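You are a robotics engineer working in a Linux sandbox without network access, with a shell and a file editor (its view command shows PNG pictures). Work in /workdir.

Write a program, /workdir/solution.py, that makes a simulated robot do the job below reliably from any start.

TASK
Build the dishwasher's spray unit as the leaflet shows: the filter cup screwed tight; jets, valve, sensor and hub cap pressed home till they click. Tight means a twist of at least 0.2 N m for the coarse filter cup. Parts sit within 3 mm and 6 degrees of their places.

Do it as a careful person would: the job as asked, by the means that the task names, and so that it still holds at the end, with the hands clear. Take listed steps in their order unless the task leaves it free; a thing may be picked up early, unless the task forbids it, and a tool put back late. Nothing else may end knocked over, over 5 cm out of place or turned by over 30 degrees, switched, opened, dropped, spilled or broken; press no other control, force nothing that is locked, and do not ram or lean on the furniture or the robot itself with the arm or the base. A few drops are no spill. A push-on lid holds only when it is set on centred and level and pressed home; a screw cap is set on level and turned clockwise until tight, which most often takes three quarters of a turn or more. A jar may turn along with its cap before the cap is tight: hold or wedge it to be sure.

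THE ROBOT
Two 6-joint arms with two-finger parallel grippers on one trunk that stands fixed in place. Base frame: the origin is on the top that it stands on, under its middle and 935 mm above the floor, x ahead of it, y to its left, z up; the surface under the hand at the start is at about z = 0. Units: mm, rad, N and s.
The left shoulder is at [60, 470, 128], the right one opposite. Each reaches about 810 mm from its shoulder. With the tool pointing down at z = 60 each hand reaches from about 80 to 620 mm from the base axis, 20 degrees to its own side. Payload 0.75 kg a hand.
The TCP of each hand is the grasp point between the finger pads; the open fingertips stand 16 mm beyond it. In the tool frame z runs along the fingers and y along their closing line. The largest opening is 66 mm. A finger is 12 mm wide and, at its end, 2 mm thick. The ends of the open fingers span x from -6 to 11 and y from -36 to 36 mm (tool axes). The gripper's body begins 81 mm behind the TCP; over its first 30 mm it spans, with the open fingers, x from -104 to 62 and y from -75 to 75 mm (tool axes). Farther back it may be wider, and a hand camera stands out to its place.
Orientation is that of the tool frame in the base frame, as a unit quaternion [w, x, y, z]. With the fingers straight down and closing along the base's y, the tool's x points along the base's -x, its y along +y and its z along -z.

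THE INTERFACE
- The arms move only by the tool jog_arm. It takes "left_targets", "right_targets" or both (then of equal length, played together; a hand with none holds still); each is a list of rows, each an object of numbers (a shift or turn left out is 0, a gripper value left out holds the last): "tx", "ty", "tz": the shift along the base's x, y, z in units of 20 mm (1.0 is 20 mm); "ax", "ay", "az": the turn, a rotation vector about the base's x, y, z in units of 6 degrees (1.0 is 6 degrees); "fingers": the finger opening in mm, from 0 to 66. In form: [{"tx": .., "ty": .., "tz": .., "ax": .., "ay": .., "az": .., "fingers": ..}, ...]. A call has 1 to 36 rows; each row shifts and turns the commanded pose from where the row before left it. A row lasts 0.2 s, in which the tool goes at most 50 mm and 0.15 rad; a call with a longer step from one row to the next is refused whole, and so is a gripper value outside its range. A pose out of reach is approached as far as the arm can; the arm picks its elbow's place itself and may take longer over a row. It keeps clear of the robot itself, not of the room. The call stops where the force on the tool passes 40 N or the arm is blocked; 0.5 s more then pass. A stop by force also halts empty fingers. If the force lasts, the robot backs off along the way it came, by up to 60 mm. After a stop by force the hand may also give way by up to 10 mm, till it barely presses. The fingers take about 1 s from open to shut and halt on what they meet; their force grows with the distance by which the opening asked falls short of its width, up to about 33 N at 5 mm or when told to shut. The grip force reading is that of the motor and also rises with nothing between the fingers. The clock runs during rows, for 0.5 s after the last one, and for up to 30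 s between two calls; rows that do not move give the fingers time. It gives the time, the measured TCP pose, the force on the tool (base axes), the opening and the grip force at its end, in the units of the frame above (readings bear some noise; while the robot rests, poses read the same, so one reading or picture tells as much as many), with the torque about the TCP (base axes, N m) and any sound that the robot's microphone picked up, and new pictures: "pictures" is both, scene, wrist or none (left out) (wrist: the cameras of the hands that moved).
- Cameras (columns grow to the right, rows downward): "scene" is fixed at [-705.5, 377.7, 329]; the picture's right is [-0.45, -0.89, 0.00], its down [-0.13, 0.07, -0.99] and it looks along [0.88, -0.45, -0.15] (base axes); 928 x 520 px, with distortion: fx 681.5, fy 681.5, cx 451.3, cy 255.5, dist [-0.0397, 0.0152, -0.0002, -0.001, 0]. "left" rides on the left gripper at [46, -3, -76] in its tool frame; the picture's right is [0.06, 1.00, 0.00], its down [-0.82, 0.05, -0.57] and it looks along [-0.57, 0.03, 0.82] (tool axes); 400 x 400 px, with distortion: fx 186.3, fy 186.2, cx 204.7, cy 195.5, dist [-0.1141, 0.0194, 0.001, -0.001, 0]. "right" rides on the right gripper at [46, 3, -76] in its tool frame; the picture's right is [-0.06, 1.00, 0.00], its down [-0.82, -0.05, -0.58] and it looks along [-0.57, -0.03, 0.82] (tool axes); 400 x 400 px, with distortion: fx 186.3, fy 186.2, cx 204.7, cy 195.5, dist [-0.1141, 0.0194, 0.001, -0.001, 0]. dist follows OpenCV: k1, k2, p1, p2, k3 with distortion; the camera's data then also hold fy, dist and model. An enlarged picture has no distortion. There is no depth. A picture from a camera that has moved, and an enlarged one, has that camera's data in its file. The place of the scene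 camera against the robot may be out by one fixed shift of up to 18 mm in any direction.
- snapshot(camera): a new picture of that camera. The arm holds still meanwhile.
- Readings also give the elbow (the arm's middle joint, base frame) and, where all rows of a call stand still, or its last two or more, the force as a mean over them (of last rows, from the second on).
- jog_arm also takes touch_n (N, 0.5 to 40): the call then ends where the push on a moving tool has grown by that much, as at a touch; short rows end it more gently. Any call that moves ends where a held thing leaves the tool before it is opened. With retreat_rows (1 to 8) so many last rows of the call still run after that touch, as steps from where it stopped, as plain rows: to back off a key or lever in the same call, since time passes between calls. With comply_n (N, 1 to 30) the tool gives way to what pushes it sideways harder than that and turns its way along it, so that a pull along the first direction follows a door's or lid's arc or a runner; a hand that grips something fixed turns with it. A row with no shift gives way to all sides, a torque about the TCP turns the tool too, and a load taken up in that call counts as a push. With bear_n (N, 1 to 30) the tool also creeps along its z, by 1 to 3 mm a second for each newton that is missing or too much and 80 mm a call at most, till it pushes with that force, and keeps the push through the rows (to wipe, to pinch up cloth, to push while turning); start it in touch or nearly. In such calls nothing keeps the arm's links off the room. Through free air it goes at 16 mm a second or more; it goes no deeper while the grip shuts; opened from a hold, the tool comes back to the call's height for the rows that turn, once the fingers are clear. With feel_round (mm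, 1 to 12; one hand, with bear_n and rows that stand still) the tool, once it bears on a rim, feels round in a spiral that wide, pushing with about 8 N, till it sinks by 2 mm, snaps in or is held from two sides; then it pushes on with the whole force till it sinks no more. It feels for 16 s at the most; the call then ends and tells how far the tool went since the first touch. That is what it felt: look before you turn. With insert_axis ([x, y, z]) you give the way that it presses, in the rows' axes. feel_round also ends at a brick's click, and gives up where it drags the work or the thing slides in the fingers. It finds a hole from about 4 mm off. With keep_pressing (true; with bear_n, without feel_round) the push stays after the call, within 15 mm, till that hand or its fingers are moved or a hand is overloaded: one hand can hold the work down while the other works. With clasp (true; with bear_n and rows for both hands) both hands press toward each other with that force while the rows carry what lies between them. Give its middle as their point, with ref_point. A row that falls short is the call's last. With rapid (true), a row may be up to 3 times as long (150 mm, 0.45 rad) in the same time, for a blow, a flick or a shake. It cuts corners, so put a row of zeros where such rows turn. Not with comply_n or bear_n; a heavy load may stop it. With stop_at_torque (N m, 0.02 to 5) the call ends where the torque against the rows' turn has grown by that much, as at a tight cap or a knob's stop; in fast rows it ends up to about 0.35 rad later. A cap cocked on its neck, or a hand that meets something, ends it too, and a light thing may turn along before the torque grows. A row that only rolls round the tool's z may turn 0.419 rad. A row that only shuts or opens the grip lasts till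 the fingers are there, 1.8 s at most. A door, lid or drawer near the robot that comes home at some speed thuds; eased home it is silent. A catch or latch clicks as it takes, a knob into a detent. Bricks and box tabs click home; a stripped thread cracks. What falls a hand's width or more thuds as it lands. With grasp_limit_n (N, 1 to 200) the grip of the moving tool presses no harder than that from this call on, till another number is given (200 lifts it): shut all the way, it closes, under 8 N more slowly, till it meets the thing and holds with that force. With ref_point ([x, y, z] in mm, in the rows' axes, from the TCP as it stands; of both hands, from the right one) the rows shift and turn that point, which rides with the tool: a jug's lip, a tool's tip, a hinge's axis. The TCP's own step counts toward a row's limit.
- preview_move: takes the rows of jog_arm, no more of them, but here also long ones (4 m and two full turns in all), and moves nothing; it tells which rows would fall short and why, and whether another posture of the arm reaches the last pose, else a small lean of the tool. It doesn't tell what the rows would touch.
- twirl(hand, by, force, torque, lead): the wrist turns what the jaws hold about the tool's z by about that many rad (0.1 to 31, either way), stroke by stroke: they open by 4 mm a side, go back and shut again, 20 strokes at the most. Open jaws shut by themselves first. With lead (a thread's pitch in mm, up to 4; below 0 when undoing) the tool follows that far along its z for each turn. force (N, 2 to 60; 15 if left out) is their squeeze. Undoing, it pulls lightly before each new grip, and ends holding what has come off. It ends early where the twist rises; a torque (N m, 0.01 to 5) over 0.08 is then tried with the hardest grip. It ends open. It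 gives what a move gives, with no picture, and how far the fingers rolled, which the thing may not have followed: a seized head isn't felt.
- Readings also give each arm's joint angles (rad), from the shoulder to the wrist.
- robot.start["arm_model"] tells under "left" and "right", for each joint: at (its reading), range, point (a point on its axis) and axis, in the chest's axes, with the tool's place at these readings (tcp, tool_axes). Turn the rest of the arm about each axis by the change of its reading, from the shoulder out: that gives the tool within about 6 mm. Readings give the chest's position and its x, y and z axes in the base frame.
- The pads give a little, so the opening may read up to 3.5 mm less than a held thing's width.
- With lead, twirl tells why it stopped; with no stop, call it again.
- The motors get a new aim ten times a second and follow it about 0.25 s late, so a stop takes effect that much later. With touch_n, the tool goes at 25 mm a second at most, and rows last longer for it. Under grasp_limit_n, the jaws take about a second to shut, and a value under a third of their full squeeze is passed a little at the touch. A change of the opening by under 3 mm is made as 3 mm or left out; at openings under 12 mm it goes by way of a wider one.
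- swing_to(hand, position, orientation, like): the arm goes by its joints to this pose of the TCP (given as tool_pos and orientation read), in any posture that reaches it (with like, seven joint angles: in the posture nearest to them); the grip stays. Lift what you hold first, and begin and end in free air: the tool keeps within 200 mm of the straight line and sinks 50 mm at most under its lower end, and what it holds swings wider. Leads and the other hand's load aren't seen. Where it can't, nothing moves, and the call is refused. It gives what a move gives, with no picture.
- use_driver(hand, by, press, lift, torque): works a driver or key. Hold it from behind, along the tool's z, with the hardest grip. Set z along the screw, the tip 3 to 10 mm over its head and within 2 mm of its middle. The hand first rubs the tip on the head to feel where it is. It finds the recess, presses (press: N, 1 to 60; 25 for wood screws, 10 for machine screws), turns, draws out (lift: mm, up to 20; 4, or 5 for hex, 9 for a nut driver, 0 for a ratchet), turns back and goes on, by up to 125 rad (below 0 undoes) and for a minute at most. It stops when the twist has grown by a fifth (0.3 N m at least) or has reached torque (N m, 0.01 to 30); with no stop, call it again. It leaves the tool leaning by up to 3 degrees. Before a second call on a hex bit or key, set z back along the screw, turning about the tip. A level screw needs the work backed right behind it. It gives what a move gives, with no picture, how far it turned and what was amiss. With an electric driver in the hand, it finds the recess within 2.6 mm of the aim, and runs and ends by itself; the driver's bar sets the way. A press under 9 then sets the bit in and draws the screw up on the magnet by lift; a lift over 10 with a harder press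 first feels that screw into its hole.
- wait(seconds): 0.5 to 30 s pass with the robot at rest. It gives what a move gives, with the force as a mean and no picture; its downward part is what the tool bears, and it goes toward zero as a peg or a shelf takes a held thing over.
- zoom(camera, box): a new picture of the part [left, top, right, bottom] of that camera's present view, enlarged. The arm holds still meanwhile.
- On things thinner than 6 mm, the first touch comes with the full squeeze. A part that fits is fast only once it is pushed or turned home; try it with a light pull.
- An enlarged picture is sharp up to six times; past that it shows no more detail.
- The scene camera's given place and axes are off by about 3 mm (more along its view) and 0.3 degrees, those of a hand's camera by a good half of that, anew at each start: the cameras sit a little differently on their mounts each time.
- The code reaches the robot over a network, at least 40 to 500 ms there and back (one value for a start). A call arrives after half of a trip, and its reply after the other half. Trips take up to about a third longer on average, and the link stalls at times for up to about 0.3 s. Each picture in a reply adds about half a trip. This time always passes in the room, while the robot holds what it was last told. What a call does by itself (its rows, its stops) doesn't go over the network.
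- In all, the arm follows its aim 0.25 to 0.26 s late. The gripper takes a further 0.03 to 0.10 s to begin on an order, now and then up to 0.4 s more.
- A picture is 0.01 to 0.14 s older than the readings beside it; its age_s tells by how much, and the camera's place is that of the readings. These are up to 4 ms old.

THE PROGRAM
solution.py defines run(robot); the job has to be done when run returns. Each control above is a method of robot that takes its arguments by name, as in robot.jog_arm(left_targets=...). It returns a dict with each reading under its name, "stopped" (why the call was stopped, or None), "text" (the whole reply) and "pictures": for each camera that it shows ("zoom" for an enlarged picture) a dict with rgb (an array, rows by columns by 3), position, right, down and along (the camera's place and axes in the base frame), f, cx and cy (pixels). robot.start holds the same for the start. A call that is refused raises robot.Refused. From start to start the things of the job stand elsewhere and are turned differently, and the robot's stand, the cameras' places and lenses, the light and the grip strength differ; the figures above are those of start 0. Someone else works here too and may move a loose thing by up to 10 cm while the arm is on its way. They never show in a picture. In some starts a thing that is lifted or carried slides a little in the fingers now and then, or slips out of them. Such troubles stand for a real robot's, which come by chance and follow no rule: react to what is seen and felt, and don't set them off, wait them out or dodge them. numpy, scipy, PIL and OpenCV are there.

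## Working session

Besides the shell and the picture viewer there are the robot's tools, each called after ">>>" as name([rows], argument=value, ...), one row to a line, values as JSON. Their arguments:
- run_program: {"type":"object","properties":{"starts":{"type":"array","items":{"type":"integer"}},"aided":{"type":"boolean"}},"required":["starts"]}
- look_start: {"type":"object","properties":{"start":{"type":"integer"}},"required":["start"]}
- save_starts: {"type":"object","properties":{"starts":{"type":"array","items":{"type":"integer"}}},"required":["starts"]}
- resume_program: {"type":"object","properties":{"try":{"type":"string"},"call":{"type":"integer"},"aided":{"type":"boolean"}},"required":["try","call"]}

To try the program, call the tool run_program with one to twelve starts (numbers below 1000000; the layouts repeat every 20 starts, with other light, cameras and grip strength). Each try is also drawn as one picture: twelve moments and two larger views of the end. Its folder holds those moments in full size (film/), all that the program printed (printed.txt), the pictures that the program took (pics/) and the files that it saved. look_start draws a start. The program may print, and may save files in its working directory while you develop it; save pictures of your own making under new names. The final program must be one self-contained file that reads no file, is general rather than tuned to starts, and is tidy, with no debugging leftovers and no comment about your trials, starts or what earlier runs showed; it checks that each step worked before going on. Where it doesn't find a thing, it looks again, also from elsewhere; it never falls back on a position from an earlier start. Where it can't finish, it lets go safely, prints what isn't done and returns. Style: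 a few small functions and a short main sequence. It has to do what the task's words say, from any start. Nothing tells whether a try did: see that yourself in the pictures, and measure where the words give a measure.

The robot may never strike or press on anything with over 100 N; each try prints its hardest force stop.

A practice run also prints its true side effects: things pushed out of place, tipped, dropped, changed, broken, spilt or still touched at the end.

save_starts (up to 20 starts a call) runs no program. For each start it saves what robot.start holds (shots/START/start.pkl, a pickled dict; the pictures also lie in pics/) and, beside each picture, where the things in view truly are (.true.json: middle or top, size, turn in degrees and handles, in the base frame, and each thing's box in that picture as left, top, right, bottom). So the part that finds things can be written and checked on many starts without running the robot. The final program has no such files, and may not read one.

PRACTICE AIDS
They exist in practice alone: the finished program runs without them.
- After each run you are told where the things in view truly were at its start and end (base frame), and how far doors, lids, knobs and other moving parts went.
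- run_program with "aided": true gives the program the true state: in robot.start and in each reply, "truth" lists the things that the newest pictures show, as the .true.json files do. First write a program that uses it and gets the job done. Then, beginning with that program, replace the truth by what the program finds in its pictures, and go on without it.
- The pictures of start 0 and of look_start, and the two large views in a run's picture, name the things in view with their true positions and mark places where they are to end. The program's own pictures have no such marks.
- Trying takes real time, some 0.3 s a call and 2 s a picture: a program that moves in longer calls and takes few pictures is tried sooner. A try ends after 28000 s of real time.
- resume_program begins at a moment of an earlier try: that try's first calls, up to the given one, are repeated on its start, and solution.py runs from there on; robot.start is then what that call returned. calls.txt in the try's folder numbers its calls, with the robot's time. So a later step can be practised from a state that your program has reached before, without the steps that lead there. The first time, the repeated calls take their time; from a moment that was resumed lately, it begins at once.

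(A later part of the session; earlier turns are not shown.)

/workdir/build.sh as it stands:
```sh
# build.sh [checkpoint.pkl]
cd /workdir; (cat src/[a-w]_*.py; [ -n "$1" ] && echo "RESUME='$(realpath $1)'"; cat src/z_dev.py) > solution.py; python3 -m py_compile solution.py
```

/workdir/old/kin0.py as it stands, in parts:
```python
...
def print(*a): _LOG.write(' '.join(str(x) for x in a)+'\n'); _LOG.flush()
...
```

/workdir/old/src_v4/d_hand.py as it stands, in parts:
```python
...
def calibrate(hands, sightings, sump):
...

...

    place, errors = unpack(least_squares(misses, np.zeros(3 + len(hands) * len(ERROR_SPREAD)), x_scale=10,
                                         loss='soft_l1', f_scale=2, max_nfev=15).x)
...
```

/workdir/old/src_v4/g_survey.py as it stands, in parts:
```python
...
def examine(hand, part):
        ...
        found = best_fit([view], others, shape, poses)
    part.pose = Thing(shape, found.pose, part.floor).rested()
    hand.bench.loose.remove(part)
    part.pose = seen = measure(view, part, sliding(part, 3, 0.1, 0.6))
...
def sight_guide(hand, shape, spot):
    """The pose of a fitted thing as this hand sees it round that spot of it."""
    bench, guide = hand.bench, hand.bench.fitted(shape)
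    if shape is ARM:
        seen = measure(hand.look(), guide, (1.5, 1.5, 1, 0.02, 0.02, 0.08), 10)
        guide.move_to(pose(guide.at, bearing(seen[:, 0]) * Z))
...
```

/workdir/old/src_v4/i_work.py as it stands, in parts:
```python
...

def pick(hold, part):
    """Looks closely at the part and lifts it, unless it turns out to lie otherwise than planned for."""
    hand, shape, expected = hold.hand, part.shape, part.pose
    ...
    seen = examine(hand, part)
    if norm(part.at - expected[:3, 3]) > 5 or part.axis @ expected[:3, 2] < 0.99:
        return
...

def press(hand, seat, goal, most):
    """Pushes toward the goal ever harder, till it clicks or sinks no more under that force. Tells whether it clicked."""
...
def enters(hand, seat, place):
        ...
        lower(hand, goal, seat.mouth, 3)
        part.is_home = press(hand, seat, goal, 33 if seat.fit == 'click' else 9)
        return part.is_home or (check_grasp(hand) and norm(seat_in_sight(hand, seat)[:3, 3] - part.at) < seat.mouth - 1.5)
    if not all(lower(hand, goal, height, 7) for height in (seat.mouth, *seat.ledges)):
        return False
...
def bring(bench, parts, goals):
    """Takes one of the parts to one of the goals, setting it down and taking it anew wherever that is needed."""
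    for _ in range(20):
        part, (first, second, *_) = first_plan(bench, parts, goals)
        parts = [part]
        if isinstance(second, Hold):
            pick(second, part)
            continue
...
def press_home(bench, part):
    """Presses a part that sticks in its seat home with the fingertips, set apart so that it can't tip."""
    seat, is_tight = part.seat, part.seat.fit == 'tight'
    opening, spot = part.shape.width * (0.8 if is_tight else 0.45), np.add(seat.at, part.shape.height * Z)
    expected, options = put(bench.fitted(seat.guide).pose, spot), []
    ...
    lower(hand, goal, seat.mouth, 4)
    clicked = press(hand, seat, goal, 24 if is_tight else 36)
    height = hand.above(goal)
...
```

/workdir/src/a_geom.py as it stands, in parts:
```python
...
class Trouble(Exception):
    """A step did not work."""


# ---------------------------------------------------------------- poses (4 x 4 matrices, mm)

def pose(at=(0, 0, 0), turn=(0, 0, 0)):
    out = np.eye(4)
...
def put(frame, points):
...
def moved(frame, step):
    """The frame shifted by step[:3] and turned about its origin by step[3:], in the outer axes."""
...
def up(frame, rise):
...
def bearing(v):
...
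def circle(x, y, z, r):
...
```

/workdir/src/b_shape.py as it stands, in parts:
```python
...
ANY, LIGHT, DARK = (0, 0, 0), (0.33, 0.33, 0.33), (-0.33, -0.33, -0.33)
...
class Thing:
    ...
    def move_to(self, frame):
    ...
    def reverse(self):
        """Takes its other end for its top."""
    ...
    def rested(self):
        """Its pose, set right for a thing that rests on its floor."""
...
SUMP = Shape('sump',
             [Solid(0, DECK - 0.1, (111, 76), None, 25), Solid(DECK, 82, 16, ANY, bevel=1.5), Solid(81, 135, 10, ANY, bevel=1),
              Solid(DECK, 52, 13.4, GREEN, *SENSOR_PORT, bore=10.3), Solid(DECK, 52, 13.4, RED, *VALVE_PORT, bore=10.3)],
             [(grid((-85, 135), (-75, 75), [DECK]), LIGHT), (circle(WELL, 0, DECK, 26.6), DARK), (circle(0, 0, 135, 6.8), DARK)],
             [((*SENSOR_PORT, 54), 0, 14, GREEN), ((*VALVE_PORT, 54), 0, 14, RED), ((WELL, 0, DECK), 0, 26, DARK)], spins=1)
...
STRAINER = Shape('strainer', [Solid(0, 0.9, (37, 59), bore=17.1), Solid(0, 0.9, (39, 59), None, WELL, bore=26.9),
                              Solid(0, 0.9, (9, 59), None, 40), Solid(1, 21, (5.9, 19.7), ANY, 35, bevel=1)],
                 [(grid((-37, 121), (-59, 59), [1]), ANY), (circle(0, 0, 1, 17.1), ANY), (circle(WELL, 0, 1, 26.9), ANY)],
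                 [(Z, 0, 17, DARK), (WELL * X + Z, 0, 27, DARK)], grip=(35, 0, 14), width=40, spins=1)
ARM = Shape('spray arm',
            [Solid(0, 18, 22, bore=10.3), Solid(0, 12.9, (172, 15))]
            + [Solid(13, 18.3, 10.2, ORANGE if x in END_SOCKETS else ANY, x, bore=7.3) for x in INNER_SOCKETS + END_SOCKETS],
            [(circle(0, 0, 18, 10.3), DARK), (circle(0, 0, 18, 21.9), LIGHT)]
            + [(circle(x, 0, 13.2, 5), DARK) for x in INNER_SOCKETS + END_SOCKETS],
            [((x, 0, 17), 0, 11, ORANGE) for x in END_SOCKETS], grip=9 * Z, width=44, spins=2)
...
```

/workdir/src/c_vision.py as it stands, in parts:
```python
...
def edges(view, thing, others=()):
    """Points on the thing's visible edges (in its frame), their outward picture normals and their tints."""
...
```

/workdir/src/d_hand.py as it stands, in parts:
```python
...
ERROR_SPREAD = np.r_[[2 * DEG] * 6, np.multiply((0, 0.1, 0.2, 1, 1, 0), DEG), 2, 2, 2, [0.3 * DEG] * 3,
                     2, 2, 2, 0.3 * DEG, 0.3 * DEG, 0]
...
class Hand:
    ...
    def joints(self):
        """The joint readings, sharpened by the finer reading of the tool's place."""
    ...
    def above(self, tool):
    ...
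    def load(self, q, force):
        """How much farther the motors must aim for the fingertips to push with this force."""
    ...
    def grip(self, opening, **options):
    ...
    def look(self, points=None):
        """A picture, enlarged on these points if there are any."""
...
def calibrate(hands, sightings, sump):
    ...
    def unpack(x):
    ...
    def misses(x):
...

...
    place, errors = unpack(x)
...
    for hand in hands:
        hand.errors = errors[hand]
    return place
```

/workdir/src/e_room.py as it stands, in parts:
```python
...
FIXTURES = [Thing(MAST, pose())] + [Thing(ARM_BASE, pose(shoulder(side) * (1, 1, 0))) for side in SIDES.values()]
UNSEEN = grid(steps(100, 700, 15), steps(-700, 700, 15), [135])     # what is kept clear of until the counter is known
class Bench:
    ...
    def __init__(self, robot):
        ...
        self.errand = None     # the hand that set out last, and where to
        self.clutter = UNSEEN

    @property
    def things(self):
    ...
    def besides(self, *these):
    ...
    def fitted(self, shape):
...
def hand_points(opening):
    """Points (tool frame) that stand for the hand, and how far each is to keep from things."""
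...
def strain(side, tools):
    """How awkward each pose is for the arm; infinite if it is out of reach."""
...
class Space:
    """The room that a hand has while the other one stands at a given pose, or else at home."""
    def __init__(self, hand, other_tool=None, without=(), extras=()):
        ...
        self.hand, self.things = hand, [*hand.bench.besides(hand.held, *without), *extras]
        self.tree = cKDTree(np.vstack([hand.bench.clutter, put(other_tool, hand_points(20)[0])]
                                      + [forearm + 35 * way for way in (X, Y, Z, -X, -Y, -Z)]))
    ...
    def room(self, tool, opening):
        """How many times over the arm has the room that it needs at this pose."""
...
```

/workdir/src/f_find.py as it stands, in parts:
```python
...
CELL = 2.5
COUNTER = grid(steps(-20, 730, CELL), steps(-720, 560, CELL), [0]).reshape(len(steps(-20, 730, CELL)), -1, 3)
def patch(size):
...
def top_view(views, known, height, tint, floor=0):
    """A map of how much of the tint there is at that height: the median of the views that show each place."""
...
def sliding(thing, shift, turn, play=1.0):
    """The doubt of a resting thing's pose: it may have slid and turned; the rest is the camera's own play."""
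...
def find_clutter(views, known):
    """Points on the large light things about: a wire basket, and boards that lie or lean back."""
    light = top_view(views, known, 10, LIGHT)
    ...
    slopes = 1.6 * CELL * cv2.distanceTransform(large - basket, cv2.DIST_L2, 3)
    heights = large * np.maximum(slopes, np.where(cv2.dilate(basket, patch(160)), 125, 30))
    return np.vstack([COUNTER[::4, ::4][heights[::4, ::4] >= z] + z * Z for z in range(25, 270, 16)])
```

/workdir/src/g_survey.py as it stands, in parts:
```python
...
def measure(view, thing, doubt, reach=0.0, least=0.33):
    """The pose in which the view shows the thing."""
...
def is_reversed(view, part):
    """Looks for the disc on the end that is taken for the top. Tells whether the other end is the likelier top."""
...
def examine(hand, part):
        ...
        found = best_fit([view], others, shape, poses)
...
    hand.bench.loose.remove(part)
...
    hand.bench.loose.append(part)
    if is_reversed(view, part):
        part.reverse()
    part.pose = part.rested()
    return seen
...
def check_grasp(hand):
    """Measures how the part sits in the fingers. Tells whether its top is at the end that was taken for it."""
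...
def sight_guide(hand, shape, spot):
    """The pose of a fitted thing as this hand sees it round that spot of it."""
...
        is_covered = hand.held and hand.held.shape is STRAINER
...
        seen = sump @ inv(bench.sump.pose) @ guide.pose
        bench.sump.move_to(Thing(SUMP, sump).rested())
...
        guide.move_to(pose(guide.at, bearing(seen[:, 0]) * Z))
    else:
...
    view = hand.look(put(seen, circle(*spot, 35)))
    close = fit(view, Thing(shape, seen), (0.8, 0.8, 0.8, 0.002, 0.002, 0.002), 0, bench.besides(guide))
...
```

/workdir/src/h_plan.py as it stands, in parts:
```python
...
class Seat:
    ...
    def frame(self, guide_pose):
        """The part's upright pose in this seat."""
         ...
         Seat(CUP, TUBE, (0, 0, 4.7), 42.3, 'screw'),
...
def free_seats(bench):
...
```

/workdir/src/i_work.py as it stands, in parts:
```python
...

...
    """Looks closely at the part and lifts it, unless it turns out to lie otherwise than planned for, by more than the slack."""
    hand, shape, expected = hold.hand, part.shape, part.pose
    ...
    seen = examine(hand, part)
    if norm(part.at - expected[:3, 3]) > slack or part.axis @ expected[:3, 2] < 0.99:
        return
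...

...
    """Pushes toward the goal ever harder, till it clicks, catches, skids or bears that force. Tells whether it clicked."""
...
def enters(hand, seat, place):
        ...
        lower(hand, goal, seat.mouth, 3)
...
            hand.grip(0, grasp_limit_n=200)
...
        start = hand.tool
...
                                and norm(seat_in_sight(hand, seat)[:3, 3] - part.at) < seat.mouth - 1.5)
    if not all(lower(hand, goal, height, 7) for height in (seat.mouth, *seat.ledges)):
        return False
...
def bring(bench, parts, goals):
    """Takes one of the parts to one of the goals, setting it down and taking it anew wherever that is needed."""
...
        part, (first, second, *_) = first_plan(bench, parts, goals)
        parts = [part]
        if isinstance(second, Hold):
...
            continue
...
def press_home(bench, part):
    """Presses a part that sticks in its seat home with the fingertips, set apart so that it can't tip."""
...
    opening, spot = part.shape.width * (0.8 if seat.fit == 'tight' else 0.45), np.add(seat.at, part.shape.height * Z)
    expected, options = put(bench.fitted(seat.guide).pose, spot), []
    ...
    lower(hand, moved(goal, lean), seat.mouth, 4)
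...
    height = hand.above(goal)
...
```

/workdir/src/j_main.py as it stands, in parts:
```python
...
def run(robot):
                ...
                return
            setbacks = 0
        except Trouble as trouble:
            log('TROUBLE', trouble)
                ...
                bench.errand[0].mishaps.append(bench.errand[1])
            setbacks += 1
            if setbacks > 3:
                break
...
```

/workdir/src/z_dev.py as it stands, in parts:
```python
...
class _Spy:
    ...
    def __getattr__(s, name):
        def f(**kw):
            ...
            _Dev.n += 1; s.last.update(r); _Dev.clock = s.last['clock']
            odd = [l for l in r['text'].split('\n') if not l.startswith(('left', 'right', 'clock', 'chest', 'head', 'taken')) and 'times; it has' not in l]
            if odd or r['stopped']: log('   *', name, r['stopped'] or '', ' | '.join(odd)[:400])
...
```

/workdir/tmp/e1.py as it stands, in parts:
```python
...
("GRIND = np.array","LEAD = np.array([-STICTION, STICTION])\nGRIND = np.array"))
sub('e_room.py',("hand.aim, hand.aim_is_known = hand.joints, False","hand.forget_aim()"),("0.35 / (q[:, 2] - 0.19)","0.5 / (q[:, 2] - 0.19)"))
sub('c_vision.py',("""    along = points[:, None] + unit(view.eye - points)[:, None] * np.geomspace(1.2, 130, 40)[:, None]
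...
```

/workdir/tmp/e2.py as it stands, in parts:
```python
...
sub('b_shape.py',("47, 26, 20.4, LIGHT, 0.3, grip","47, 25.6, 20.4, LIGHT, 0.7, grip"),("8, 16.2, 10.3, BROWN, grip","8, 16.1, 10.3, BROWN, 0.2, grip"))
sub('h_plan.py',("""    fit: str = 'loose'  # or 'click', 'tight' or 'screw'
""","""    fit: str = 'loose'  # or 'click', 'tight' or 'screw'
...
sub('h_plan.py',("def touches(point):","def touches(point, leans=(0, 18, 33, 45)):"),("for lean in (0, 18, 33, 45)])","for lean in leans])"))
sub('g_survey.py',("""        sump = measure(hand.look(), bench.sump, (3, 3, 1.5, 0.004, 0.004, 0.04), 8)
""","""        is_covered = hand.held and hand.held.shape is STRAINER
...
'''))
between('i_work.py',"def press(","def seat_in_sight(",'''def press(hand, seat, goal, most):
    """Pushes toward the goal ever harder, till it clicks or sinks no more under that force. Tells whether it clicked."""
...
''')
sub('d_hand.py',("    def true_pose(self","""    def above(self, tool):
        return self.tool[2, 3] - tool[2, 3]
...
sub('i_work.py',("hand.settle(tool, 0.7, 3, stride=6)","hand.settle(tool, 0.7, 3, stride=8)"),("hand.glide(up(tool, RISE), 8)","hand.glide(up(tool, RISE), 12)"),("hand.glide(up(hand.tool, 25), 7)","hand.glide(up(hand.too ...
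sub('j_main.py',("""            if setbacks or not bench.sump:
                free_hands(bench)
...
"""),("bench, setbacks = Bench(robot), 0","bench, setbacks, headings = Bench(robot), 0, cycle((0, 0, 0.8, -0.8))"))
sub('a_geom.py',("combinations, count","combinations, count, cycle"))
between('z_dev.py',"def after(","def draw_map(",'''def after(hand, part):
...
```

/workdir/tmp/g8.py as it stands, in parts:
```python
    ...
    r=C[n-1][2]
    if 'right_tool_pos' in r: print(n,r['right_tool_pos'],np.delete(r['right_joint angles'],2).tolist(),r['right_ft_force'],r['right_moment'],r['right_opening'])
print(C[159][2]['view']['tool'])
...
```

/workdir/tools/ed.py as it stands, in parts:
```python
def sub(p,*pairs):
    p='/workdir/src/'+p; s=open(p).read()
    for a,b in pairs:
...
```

```bash
cd /workdir && python3 - <<'EOF'
import sys; sys.path.insert(0,'tools')
from ed import *
between('d_hand.py',"    place, errors = unpack(least_squares","    for hand in hands:\n        hand.errors",'''    x = np.zeros(3 + len(hands) * len(ERROR_SPREAD))
    for loss in 'linear', 'soft_l1':
        x = least_squares(misses, x, x_scale=10, loss=loss, f_scale=2, max_nfev=60).x
    place, errors = unpack(x)
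    log('calibrated', float((misses(x) ** 2).sum()))
''')
between('g_survey.py',"    part.pose = Thing(shape, found.pose, part.floor).rested()\n    hand.bench.loose.remove","    if is_reversed(view, part):\n        part.reverse()\n    part.pose = part.rested()",'''    rested = Thing(shape, Thing(shape, found.pose, part.floor).rested())
    part.pose = moved(rested.pose, Thing(shape, found.pose).middle - rested.middle)
    hand.bench.loose.remove(part)
    part.pose = seen = measure(view, part, sliding(part, 3, 0.1, 0.1), least=0.47)
    hand.bench.loose.append(part)
''')
between('g_survey.py',"    if shape is ARM:\n        seen = measure","    view = hand.look(put(seen",'''    if shape is not ARM:
        is_covered = hand.held and hand.held.shape is STRAINER
        sump = measure(view, bench.sump, (3, 3, 1.5, 0.004, 0.004, 0.003 if is_covered else 0.04), 8)
        seen = sump @ inv(bench.sump.pose) @ guide.pose
        bench.sump.move_to(Thing(SUMP, sump).rested())
    elif len(edges(view, guide, bench.besides(guide))[0]) > 25:
        seen = measure(view, guide, (1.5, 1.5, 1, 0.02, 0.02, 0.08), 10)
        guide.move_to(pose(guide.at, bearing(seen[:, 0]) * Z))
    else:
        seen = measure(hand.look(put(guide.pose, circle(*spot, 35))), guide, (2, 2, 1, 0.002, 0.002, 0.002), 4)
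''')
sub('g_survey.py',("    bench, guide = hand.bench, hand.bench.fitted(shape)\n","    bench, guide, view = hand.bench, hand.bench.fitted(shape), hand.look()\n"))
sub('i_work.py',("def pick(hold, part):","def pick(hold, part, slack):"),
 ("unless it turns out to lie otherwise than planned for.","unless it turns out to lie otherwise than planned for, by more than the slack."),
 ("expected[:3, 3]) > 5 or","expected[:3, 3]) > slack or"),
 ("    for _ in range(20):\n        part, (first","    for move in range(20):\n        part, (first"),("pick(second, part)","pick(second, part, 5 + move)"),
 ("def press(hand, seat, goal, most):","def press(hand, seat, goal, most=33):"),
 ("clicked = press(hand, seat, goal, 24 if is_tight else 36)","clicked = press(hand, seat, goal)"),
 ("""    seat, is_tight = part.seat, part.seat.fit == 'tight'
    opening, spot = part.shape.width * (0.8 if is_tight else 0.45), np.add""","""    seat = part.seat
    opening, spot = part.shape.width * (0.8 if seat.fit == 'tight' else 0.45), np.add"""),
 ("""        part.is_home = press(hand, seat, goal, 33 if seat.fit == 'click' else 9)
        return part.is_home or (check_grasp(hand) and norm(seat_in_sight(hand, seat)[:3, 3] - part.at) < seat.mouth - 1.5)
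""","""        if seat.fit == 'tight':
            hand.grip(0, grasp_limit_n=200)
            log('  firm', hand.opening)
        start = hand.tool
        part.is_home = press(hand, seat, goal)
        return part.is_home or (hand.above(start) < -1.5 and check_grasp(hand)
                                and norm(seat_in_sight(hand, seat)[:3, 3] - part.at) < seat.mouth - 1.5)
"""))
EOF
./rg 027_start32 340 370 'cand|disc|push|see|in hand|grip|at grasp' 90 | paste -sd'|'
cat > tmp/d.py <<'EOF'
import sys; sys.path.insert(0,'/workdir/tools')
from cp import *
b=load('027_start32',400); arm=next(t for t in b.loose if t.shape is ARM); seat=SEATS[7]; goal=Thing(ARM,seat.frame(b.sump.pose),seat=seat); T=[]
for h in b.hands:
    sp=Space(h,without=[arm])
    for g in grasps(ARM):
        for nm,pl,rise in (('pick',arm,30),('seat',goal,65)):
            t=Hold(h,g).tools(pl); print(h.name,nm,strain(h.side,t).round(1),strain(h.side,pose(rise*Z)@t).round(1),np.array([[sp.room(x,55),sp.room(up(x,rise),64),sp.room(up(x,75),64)] for x in t]).round(1).tolist())
plot(b,[(b.hands[1],t) for t in Hold(b.hands[1],grasps(ARM)[0]).tools(arm)],k=.7)
EOF
python3 tmp/d.py; python3 - <<'EOF'
import cv2,numpy as np,glob
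a=cv2.imread('/workdir/tmp/a.png'); m=cv2.imread(sorted(glob.glob('/workdir/runs/027_start32/map*'))[0]); m=cv2.resize(m,None,fx=a.shape[0]/m.shape[0],fy=a.shape[0]/m.shape[0]); cv2.imwrite('/workdir/tmp/a.png',np.hstack([a[:,300:],m[:a.shape[0],300:]]))
EOF
```

```text
344 plan wash jet 0.77 L36 > (290,270,up)|348 set down [-0.3 -0.5 1.2 0 0 0 ]|350 plan wash jet 0.70 (363,70,-155) > L90 > (290,180,-59)|359 plan wash jet 0.27 L95 > (290,180,-59)|364 set down [-0.9 1.1 0.2 0.1 0 0 ]|366 TROUBLE no way to take the spray arm to its place|369 === step cpu 71|369 TROUBLE no way to take the spray arm to its place
left pick [inf inf] [inf inf] [[0.8, 3.8, 3.8], [0.8, 3.8, 3.8]]
left seat [inf inf] [inf inf] [[3.8, 3.8, 3.8], [3.8, 3.8, 3.8]]
left pick [inf inf] [inf inf] [[-0.0, 3.8, 3.8], [0.3, 2.3, 3.8]]
left seat [inf 1.3] [inf 3.9] [[3.8, 3.8, 3.8], [3.8, 3.8, 3.8]]
left pick [inf inf] [inf inf] [[-1.0, 3.8, 3.8], [-0.5, 1.7, 1.9]]
left seat [inf 1.3] [inf 1.4] [[3.8, 3.8, 3.8], [3.8, 3.8, 3.8]]
right pick [0.5 0.4] [0.5 0.4] [[0.8, 3.8, 3.8], [0.8, 3.8, 3.8]]
right seat [0.7 0.2] [0.7 0.2] [[3.8, 3.8, 3.8], [3.8, 3.8, 3.8]]
right pick [0.6 0.6] [0.6 0.6] [[-0.0, 3.8, 3.8], [0.3, 2.3, 3.8]]
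right seat [0.8 0.4] [0.8 0.5] [[3.8, 3.8, 3.8], [3.8, 3.8, 3.8]]
right pick [1.  1.2] [1.  1.2] [[-1.0, 3.8, 3.8], [-0.5, 1.7, 1.9]]
right seat [1.3 1. ] [1.2 inf] [[3.8, 3.8, 3.8], [3.8, 0.0, 0.0]]
```

View /workdir/tmp/a.png

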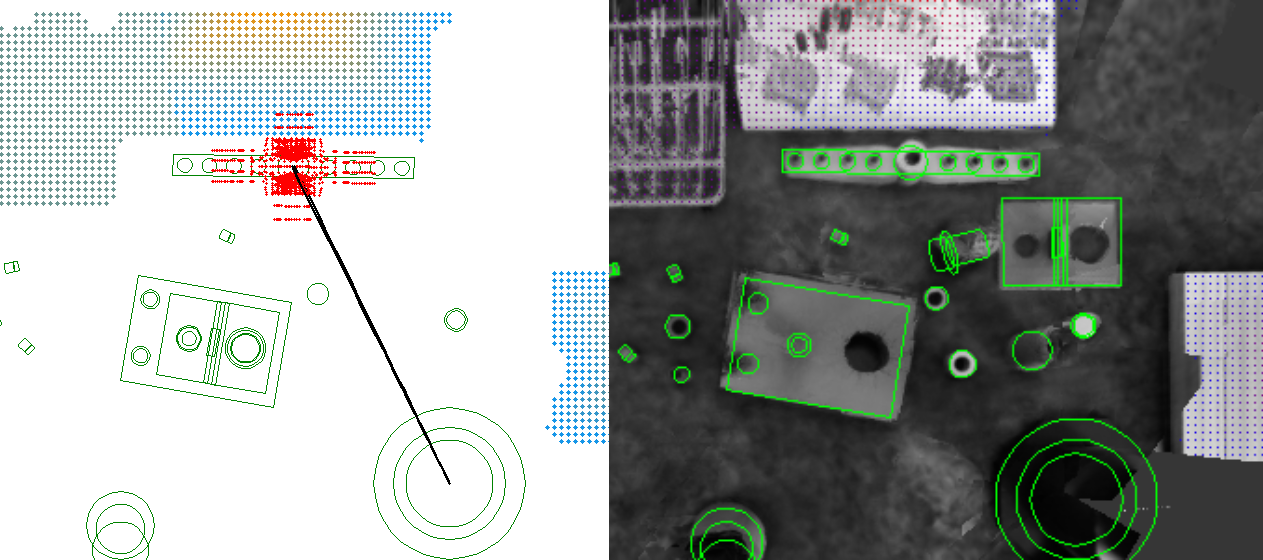

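```bash
cd /workdir && python3 - <<'EOF'
import sys,re; sys.path.insert(0,'tools')
from ed import *
sub('a_geom.py',('''    """A step did not work."""
''','''    """A step did not work."""


class NoRoom(Trouble):
    """A step can't be done while keeping as clear of things as is wished."""
'''))
for f in 'e_room.py','h_plan.py','i_work.py':
    p='/workdir/src/'+f; s=open(p).read(); s,n=re.subn(r"Trouble\('no (room|way|clear)",r"NoRoom('no \1",s); print(n); open(p,'w').write(s)
sub('e_room.py',("        self.clutter = UNSEEN\n","        self.clutter = UNSEEN\n        self.daring = 0        # how much lower than it was put the clutter is taken to be\n"),
 ("""        self.tree = cKDTree(np.vstack([hand.bench.clutter, put(other_tool, hand_points(20)[0])]""","""        self.tree = cKDTree(np.vstack([hand.bench.clutter - hand.bench.daring * Z, put(other_tool, hand_points(20)[0])]"""))
sub('j_main.py',("            setbacks = 0\n","            setbacks = bench.daring = 0\n"),
 ("            setbacks += 1\n            if setbacks > 3:","            bench.daring = min(bench.daring + 9 * isinstance(trouble, NoRoom), 27)\n            setbacks += 1\n            if setbacks > 5:"))
EOF
./rg 027_start34 722 780 'cand|disc|push|see|in hand|grip|at grasp' 200 | paste -sd'|' | cut -c1-1200; python3 tools/rows.py 027_start34 727 | tail -22 | cut -c1-150
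```

```text
1
1
3
725 FITTED wash jet True 0.89 89 [0.8 0.2 -0.2 0.9 -2.5 0 ] guide 0.68 73 [1.5 1 -0.5]|725 === step cpu 181|725 plan wash jet 5.19 (362,149,-86) > R52 > seat-50|728 TROUBLE the right hand did not arrive|732 === step cpu 183|732 plan wash jet 5.97 (362,149,-86) > R39 > seat-50|733 * jog_arm stopped in row 23 (right hand): the force on the tool passed its limit at 40 N (the readings are from after the stop); the commanded pose is now the measured one stops so far: 1, the har|733 TROUBLE stopped in row 23 (right hand): the force on the tool passed its limit at 40 N (the readings are from after the stop); the commanded pose is now the measured one|734 * jog_arm stops so far: 1, the hardest at 40 N|735 * jog_arm stops so far: 1, the hardest at 40 N|736 * swing_to stops so far: 1, the hardest at 40 N|737 * jog_arm stops so far: 1, the hardest at 40 N|738 * jog_arm stops so far: 1, the hardest at 40 N|740 * jog_arm stops so far: 1, the hardest at 40 N|742 * jog_arm stops so far: 1, the hardest at 40 N|744 * jog_arm stops so far: 1, the hardest at 40 N|746 * jog_arm stops so far: 1, the hardest at 40 N|748 * jog_arm stops so far: 1, the hardest at 40 N|750 * jog_arm stops so far: 1, the ha
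[ 308. -102.  161.] [0.76 0.46 1.24 0.5  1.7  0.16] clear 52 [ 7. 17. 16.]
[317. -79. 157.] [0.78 0.49 1.18 0.5  1.64 0.08] clear 70 [-114.  -22. -118.]
[326. -56. 155.] [ 0.8   0.53  1.12  0.49  1.59 -0.01] clear 70 [-114.  -22. -118.]
[334. -34. 154.] [ 0.82  0.56  1.06  0.49  1.53 -0.09] clear 70 [-114.  -22. -118.]
[341. -11. 153.] [ 0.84  0.6   1.    0.48  1.47 -0.18] clear 70 [-114.  -22. -118.]
[347.  12. 154.] [ 0.87  0.63  0.94  0.48  1.42 -0.26] clear 70 [-114.  -22. -118.]
[352.  35. 155.] [ 0.89  0.67  0.88  0.47  1.36 -0.35] clear 70 [-114.  -22. -118.]
[356.  57. 158.] [ 0.91  0.7   0.82  0.47  1.31 -0.43] clear 70 [-114.  -22. -118.]
[359.  79. 161.] [ 0.93  0.74  0.76  0.47  1.25 -0.52] clear 70 [-114.  -22. -118.]
[361. 101. 166.] [ 0.95  0.78  0.7   0.46  1.19 -0.6 ] clear 70 [-114.  -22. -118.]
[362. 122. 171.] [ 0.97  0.81  0.63  0.46  1.14 -0.69] clear 70 [-114.  -22. -118.]
[361. 142. 178.] [ 0.99  0.85  0.57  0.45  1.08 -0.77] clear 70 [-114.  -22. -118.]
[361. 142. 178.] [ 0.99  0.85  0.57  0.45  1.08 -0.77] clear 70 [-114.  -22. -118.]
[362. 143. 147.] [ 0.99  0.89  0.57  0.45  1.08 -0.77] clear 62 [ 23. -43. -40.]
[362. 143. 117.] [ 0.99  0.94  0.57  0.45  1.08 -0.77] clear 41 [ 19. -75. -74.]
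[360. 141. 109.] [ 0.99  0.9   0.68  0.48  1.   -0.82] clear 35 [ 19. -75. -74.]
[360. 141.  84.] [ 0.99  0.92  0.72  0.49  0.97 -0.83] clear 18 [ 19. -75. -74.]
[360. 140.  60.] [ 0.99  0.94  0.75  0.5   0.94 -0.85] clear 14 [ 24. -75. -98.]
[359. 139.  35.] [ 0.99  0.96  0.8   0.52  0.88 -0.89] clear 15 [  8. -75. -98.]
[359. 139.  35.] [ 0.99  0.96  0.8   0.52  0.88 -0.89] clear 15 [  8. -75. -98.]
[364. 140.  50.] [ 0.99  0.94  0.79  0.52  0.88 -0.89] clear 11 [  8. -75. -98.]
end right [367.56 147.3   77.56] [ 0.99  0.92  0.76  0.51  0.87 -0.89] [5.6, 8.7, 10.3]
```

View /workdir/tmp/a.png

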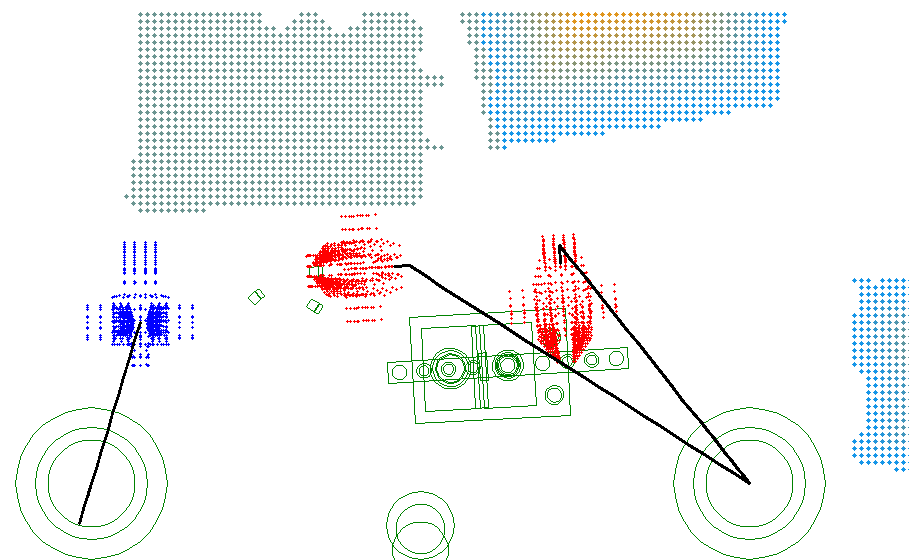

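```bash
cd /workdir && cat > tmp/d.py <<'EOF'
import sys,json; sys.path.insert(0,'/workdir/tools')
from cp import *
b=load('027_start34',727); h=b.hands[1]
for n in 727,728,733,771,772,811,812:
    at_call(b,n); c=calls(b.d)[n-1]; T=h.tool; P=put(T,hand_points(34)[0]); i=P[:,0].argmax()
    print(n,c[0],list(c[1])[:1],T[:3,3].round(),T[:3,2].round(2),h.joints.round(2),b.readings['right_ft_force'],b.readings['right_moment'],'farthest',P[i].round())
print('clutter near edge',b.clutter[(b.clutter[:,1]>30)&(b.clutter[:,1]<130),0].min())
for L in range(20):
    o=[]
    for f in glob.glob('/workdir/shots/%d/**/*.true.json'%L,recursive=True):
        j=json.load(open(f)); j=j if isinstance(j,list) else [t for v in j.values() if isinstance(v,list) for t in v]
        o+=[(t['centre'],t['size'],t.get('yaw')) for t in j if 'rack' in t['name']]
    if o: print(L,o[0])
EOF
python3 tmp/d.py | tr -s ' '; ls runs/027_start34/film | paste -sd' '
```

```text
727 jog_arm ['right_targets'] [368. 147. 78.] [-0. 0.65 -0.76] [ 0.99 0.92 0.76 0.51 0.87 -0.89] [5.6, 8.7, 10.3] [-0.78, -0.5, 0.36] farthest [445. 70. 140.]
728 jog_arm ['right_targets'] [367. 147. 77.] [-0. 0.65 -0.76] [ 0.99 0.92 0.76 0.51 0.87 -0.89] [0.4, 2.3, 10.7] [-0.78, -0.61, 0.44] farthest [444. 69. 139.]
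733 jog_arm ['right_targets'] [360. 139. 92.] [-0.04 0.78 -0.62] [ 0.96 0.79 1.05 0.87 0.68 -1.22] [-1.1, -2.3, 1.3] [-0.17, -0.21, 0.07] farthest [440. 53. 135.]
771 jog_arm ['right_targets'] [364. 149. 77.] [-0.01 0.65 -0.76] [ 1. 0.93 0.74 0.51 0.89 -0.89] [0.0, 0.1, 9.0] [-0.62, -0.62, 0.18] farthest [442. 72. 139.]
772 jog_arm ['right_targets'] [364. 149. 77.] [-0.01 0.65 -0.76] [ 1. 0.93 0.74 0.51 0.89 -0.89] [-0.1, 1.6, 8.7] [-0.66, -0.58, 0.34] farthest [442. 72. 139.]
811 jog_arm ['right_targets'] [369. 147. 92.] [-0.01 0.82 -0.58] [ 0.95 0.81 1.04 0.95 0.63 -1.32] [-4.1, -3.9, 17.2] [-0.94, -1.3, -0.67] farthest [447. 57. 134.]
812 jog_arm ['right_targets'] [369. 147. 92.] [-0.01 0.82 -0.58] [ 0.95 0.81 1.04 0.95 0.63 -1.33] [-4.6, -6.4, 15.0] [-0.93, -1.18, -0.46] farthest [447. 57. 134.]
clutter near edge 460.0
00_0s.png 01_38s.png 02_87s.png 03_168s.png 04_255s.png 05_360s.png 06_563s.png 07_776s.png 08_1020s.png 09_1209s.png 10_1424s.png 11_1630s.png
```

```bash
cd /workdir && cat > tmp/d.py <<'EOF'
import sys,json; sys.path.insert(0,'/workdir/tools')
from cp import *
ims=[];lab=[]
for run in '027_start34','027_start32','027_start28':
    b=load(run,80); V=views_of(b,1,72)
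    for H in 10,122:
        im=cv2.cvtColor(np.clip(top_view(V,[],H,LIGHT),0,255).astype(np.uint8),8); im=cv2.resize(im,None,fx=2,fy=2,interpolation=cv2.INTER_NEAREST)
        c=b.clutter[b.clutter[:,2]==121]; u=((c[:,:2]-COUNTER[0,0,:2])/CELL*2).round().astype(int); im[u[:,0],u[:,1]]=(0,0,255)
        ims.append(im[300:560,460:990][::-1,::-1]); lab.append('%s %d'%(run[-2:],H))
cv2.imwrite('tmp/a.png',mont(ims,2,labels=lab))
EOF
python3 tmp/d.py
```

```text
(no output)
```

View /workdir/tmp/a.png

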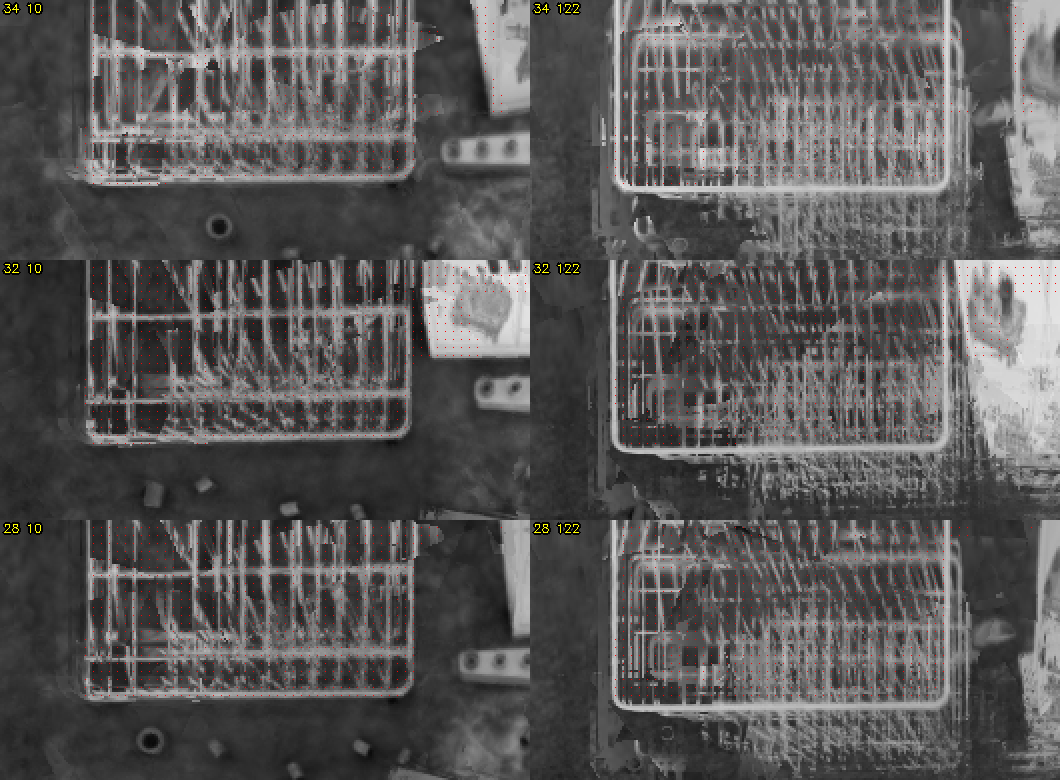

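```bash
cd /workdir && python3 - <<'EOF'
import sys,re; sys.path.insert(0,'tools')
from ed import *
between('f_find.py',"    heights = large * np.maximum(slopes",None,'''    inside = cv2.erode(large, patch(10))
    basket, heights = inside & cv2.dilate(basket, patch(160)), inside * np.maximum(slopes, 30)
    layers = [(z, (heights >= z) | cv2.dilate(basket, patch(0.2 * z)) * (z < 125)) for z in range(25, 270, 16)]
    lines = (np.indices(large.shape) % 4 == 0).sum(0)
    return np.vstack([COUNTER[layer * lines > cv2.erode(layer, None)] + z * Z for z, layer in layers])
''')
sub('f_find.py',("a wire basket, and boards","a flared wire basket, and boards"))
EOF
sed -i "s/'head', 'taken'/'head', 'taken', 'stops so far'/" src/z_dev.py
cat > tmp/d.py <<'EOF'
import sys,json; sys.path.insert(0,'/workdir/tools')
from cp import *
for run,n in ('027_start32',400),('027_start34',727):
    b0=load(run,80); V=views_of(b0,1,72); c=find_clutter(V,FIXTURES+[b0.sump]+[t for t in b0.loose if t.shape is ARM]); print(len(b0.clutter),len(c),[c[(c[:,2]==z)&(abs(c[:,1]-100)<50),0].min() for z in (25,73,121)])
    b=load(run,n); b.clutter=c; seats=free_seats(b); seats=[s for s in seats if s.shape is seats[0].shape]
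    for b.daring in 0,9:
        try: first_plan(b,[p for p in b.loose if p.shape is seats[0].shape],[Thing(s.shape,s.frame(b.fitted(s.guide).pose),seat=s) for s in seats]); print(L[-1])
        except Trouble as t: print(t)
EOF
python3 tmp/d.py; cat tools/fake.py
```

```text
13530 16211 [np.float64(457.5), np.float64(455.0), np.float64(450.0)]
('plan', 'spray arm', 2.057684561188518, '(512,-247,up) > R18 > seat0')
('plan', 'spray arm', 0.5930714718077662, '(512,-247,up) > R0 > seat0')
13119 16552 [np.float64(455.0), np.float64(452.5), np.float64(447.5)]
('plan', 'wash jet', 14.954893909517427, '(362,149,93) > L39 > (110,90,up) > R0 > seat-50')
('plan', 'wash jet', 23.039589285885565, '(362,149,-86) > L90 > (155,180,-120) > R52 > seat-50')
"""fake.py RUN | fake.py N (layout from shots): kinematic stand-in; the survey replays RUN's pictures, later fits are an oracle"""
import sys,os,glob,pickle,json,time; sys.path.insert(0,'/workdir')
import solution as s, numpy as np, cv2
arg=sys.argv[1]; os.makedirs('/workdir/tmp/fake'+arg,exist_ok=True); os.chdir('/workdir/tmp/fake'+arg)
class Fake:
    Refused=ValueError
    def __init__(f,start,pics=()):
        f.start=start; f.r=dict(start); f.pics=list(pics)
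        f.T={h:s.chain(k,np.delete(f.r[h+'_joint angles'],2))[0] for h,k in s.SIDES.items()}
    def reply(f,dt,text='',**k):
        for h,sd in s.SIDES.items():
            q=a=s.joints_for(sd,f.T[h])
            for _ in range(2): q=a+s.DROOP*s.weight_torques(sd,q)
            f.r[h+'_joint angles']=np.insert(q,2,0); f.r[h+'_tool_pos']=s.chain(sd,q)[0][:3,3]
        f.r['clock']+=dt; return {**f.r,'stopped':None,'text':'clock'+text,**k}
    def jog_arm(f,**kw):
        for h in f.T:
            for r in kw.get(h+'_targets',[]):
                g=np.array([r[k] for k in s.ROW_KEYS])*s.ROW_UNITS; n=len(kw[h+'_targets']); assert s.norm(g[:3])<50 and s.norm(g[3:])<.15 and n<37
                f.T[h]=s.moved(f.T[h],g)
                if 'fingers' in r:
                    H=next(x for x in B.hands if x.name==h); tip=s.put(H.tool,s.PINCH-3*s.Z); w=r['fingers']; assert 0<=w<=66
                    near=[t for t in B.things if t.shape.grip is not None and min(s.norm(s.put(t.pose,t.shape.grip)-tip),s.norm(t.middle-tip))<7]
                    f.r[h+'_opening']=near[0].shape.span(s.inv(near[0].pose)@H.tool)-1.6 if w==0 and near else w
        assert len({len(v) for k,v in kw.items() if 'targets' in k})==1
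        return f.reply(n*.2+.7)
    def swing_to(f,hand,like,**k): f.T[hand]=s.chain(s.SIDES[hand],np.delete(like,2))[0]; return f.reply(1)
    def snapshot(f,camera,box=None):
        if f.pics:
            w,rgb=f.pics.pop(0); assert w['hand']==camera; q=w['q']
            return f.reply(.3,pictures={camera:dict(w['pic'],rgb=rgb)},**{camera+'_joint angles':np.insert(q,2,0),camera+'_tool_pos':s.chain(s.SIDES[camera],q)[0][:3,3]})
        p=f.start['pictures'][camera]; return f.reply(.3,pictures={camera:p,'zoom':p})
    zoom=snapshot
def oracle():
    s.fit=lambda view,thing,*a,**k: s.Fit(.8,thing.pose,100); s.after=lambda *a:''; cv2.imwrite=lambda *a:0; s.checkpoint=lambda b:'cpu %.0f'%time.process_time()
    rng=np.random.default_rng(int(sys.argv[2]) if len(sys.argv)>2 else 0)
    def rev(view,part):
        if not part.shape.disc or any(part.discs) or s.unit(view.eye-part.at)@part.axis<.55: return False
        r=part.is_lying and rng.random()<.5; part.discs=((0 if r else 3,),()); return r
    s.is_reversed=rev
    def push(p):
        if p[0][2]>=6: B.heard+='snap'
        p[0][0].glide(s.up(p[0][0].tool,-1))
    s.push=push
    def rolled(tool,a,_r=s.rolled):
        for h in F.T: F.r[h+'_moment']=[0,0,.6 if a<-2 else .1]
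        return _r(tool,a)
    s.rolled=rolled
s.LEAD*=0; s.GRIND*=0
_i=s.Bench.__init__
def init(self,robot):
    global B; B=self; _i(self,robot)
s.Bench.__init__=init
if '_' in arg:
    d='/workdir/runs/'+arg; n=int(sorted(glob.glob(d+'/s0*.pkl'))[0][-8:-4]); C=pickle.load(open(d+'/calls.pkl','rb'))
    F=Fake(pickle.load(open(d+'/start.pkl','rb')),[(c[2]['view'],cv2.imread(d+'/v%04d.png'%i)[...,::-1]) for i,c in enumerate(C[:n],1) if 'view' in c[2]])
    _s=s.survey
    def survey(b,h):
        if os.environ.get('REPLAY'): _s(b,h)
        else:
            aims=[(h.aim,h.command) for h in b.hands]; s.restore(b,d+'/s%04d.pkl'%n); b.readings.update(F.r)
            for h,(a,c) in zip(b.hands,aims): h.aim,h.command,h.lead=a,c,s.LEAD
        F.pics=[]; oracle()
    s.survey=survey; s.search=lambda b,h:0
s.run(F)
```

```bash
cd /workdir && grep -c FAULT tools/fake.py; grep -c " see " tmp/fake027_start28/log.txt; grep -c " 0.00 100" tmp/fake027_start28/log.txt; (FAULT=0.12 timeout 560 ./smoke 027_start26 027_start35) 2>&1 | tr -s ' ' | sed -E 's/ [0-9.]+ TROUBLE the//' | cut -c1-110 | paste -sd'|' | cut -c1-1500
```

```text
1
112
1
Not done: wash jet, wash jet, wash jet, drive jet, drive jet|Not done: wash jet, drive jet, drive jet|# 027_start26| 184 wash jet is not where it was| 265 wash jet is not where it was| 368 wash jet is not where it was| 396 wash jet is not to be found| 399 wash jet is not to be found| 400 wash jet is not to be found| 401 wash jet is not to be found| 402 wash jet is not to be found| 403 wash jet is not to be found| 406 841.4 END real 81 cpu 82|# 027_start35| 180 wash jet is not where it was| 364 spray arm is not where it was| 429 wash jet is not to be found| 433 wash jet is not to be found| 434 wash jet is not to be found| 435 wash jet is not to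 be found| 436 wash jet is not to be found| 437 wash jet is not to be found| 440 917.0 END real 86 cpu 86
```

```bash
cd /workdir && bash build.sh && rm -rf old/src_v5 && cp -r src old/src_v5 && df -h /workdir | tail -1
```

```text
/dev/vda        252G  4.2G   77G   6% /
```

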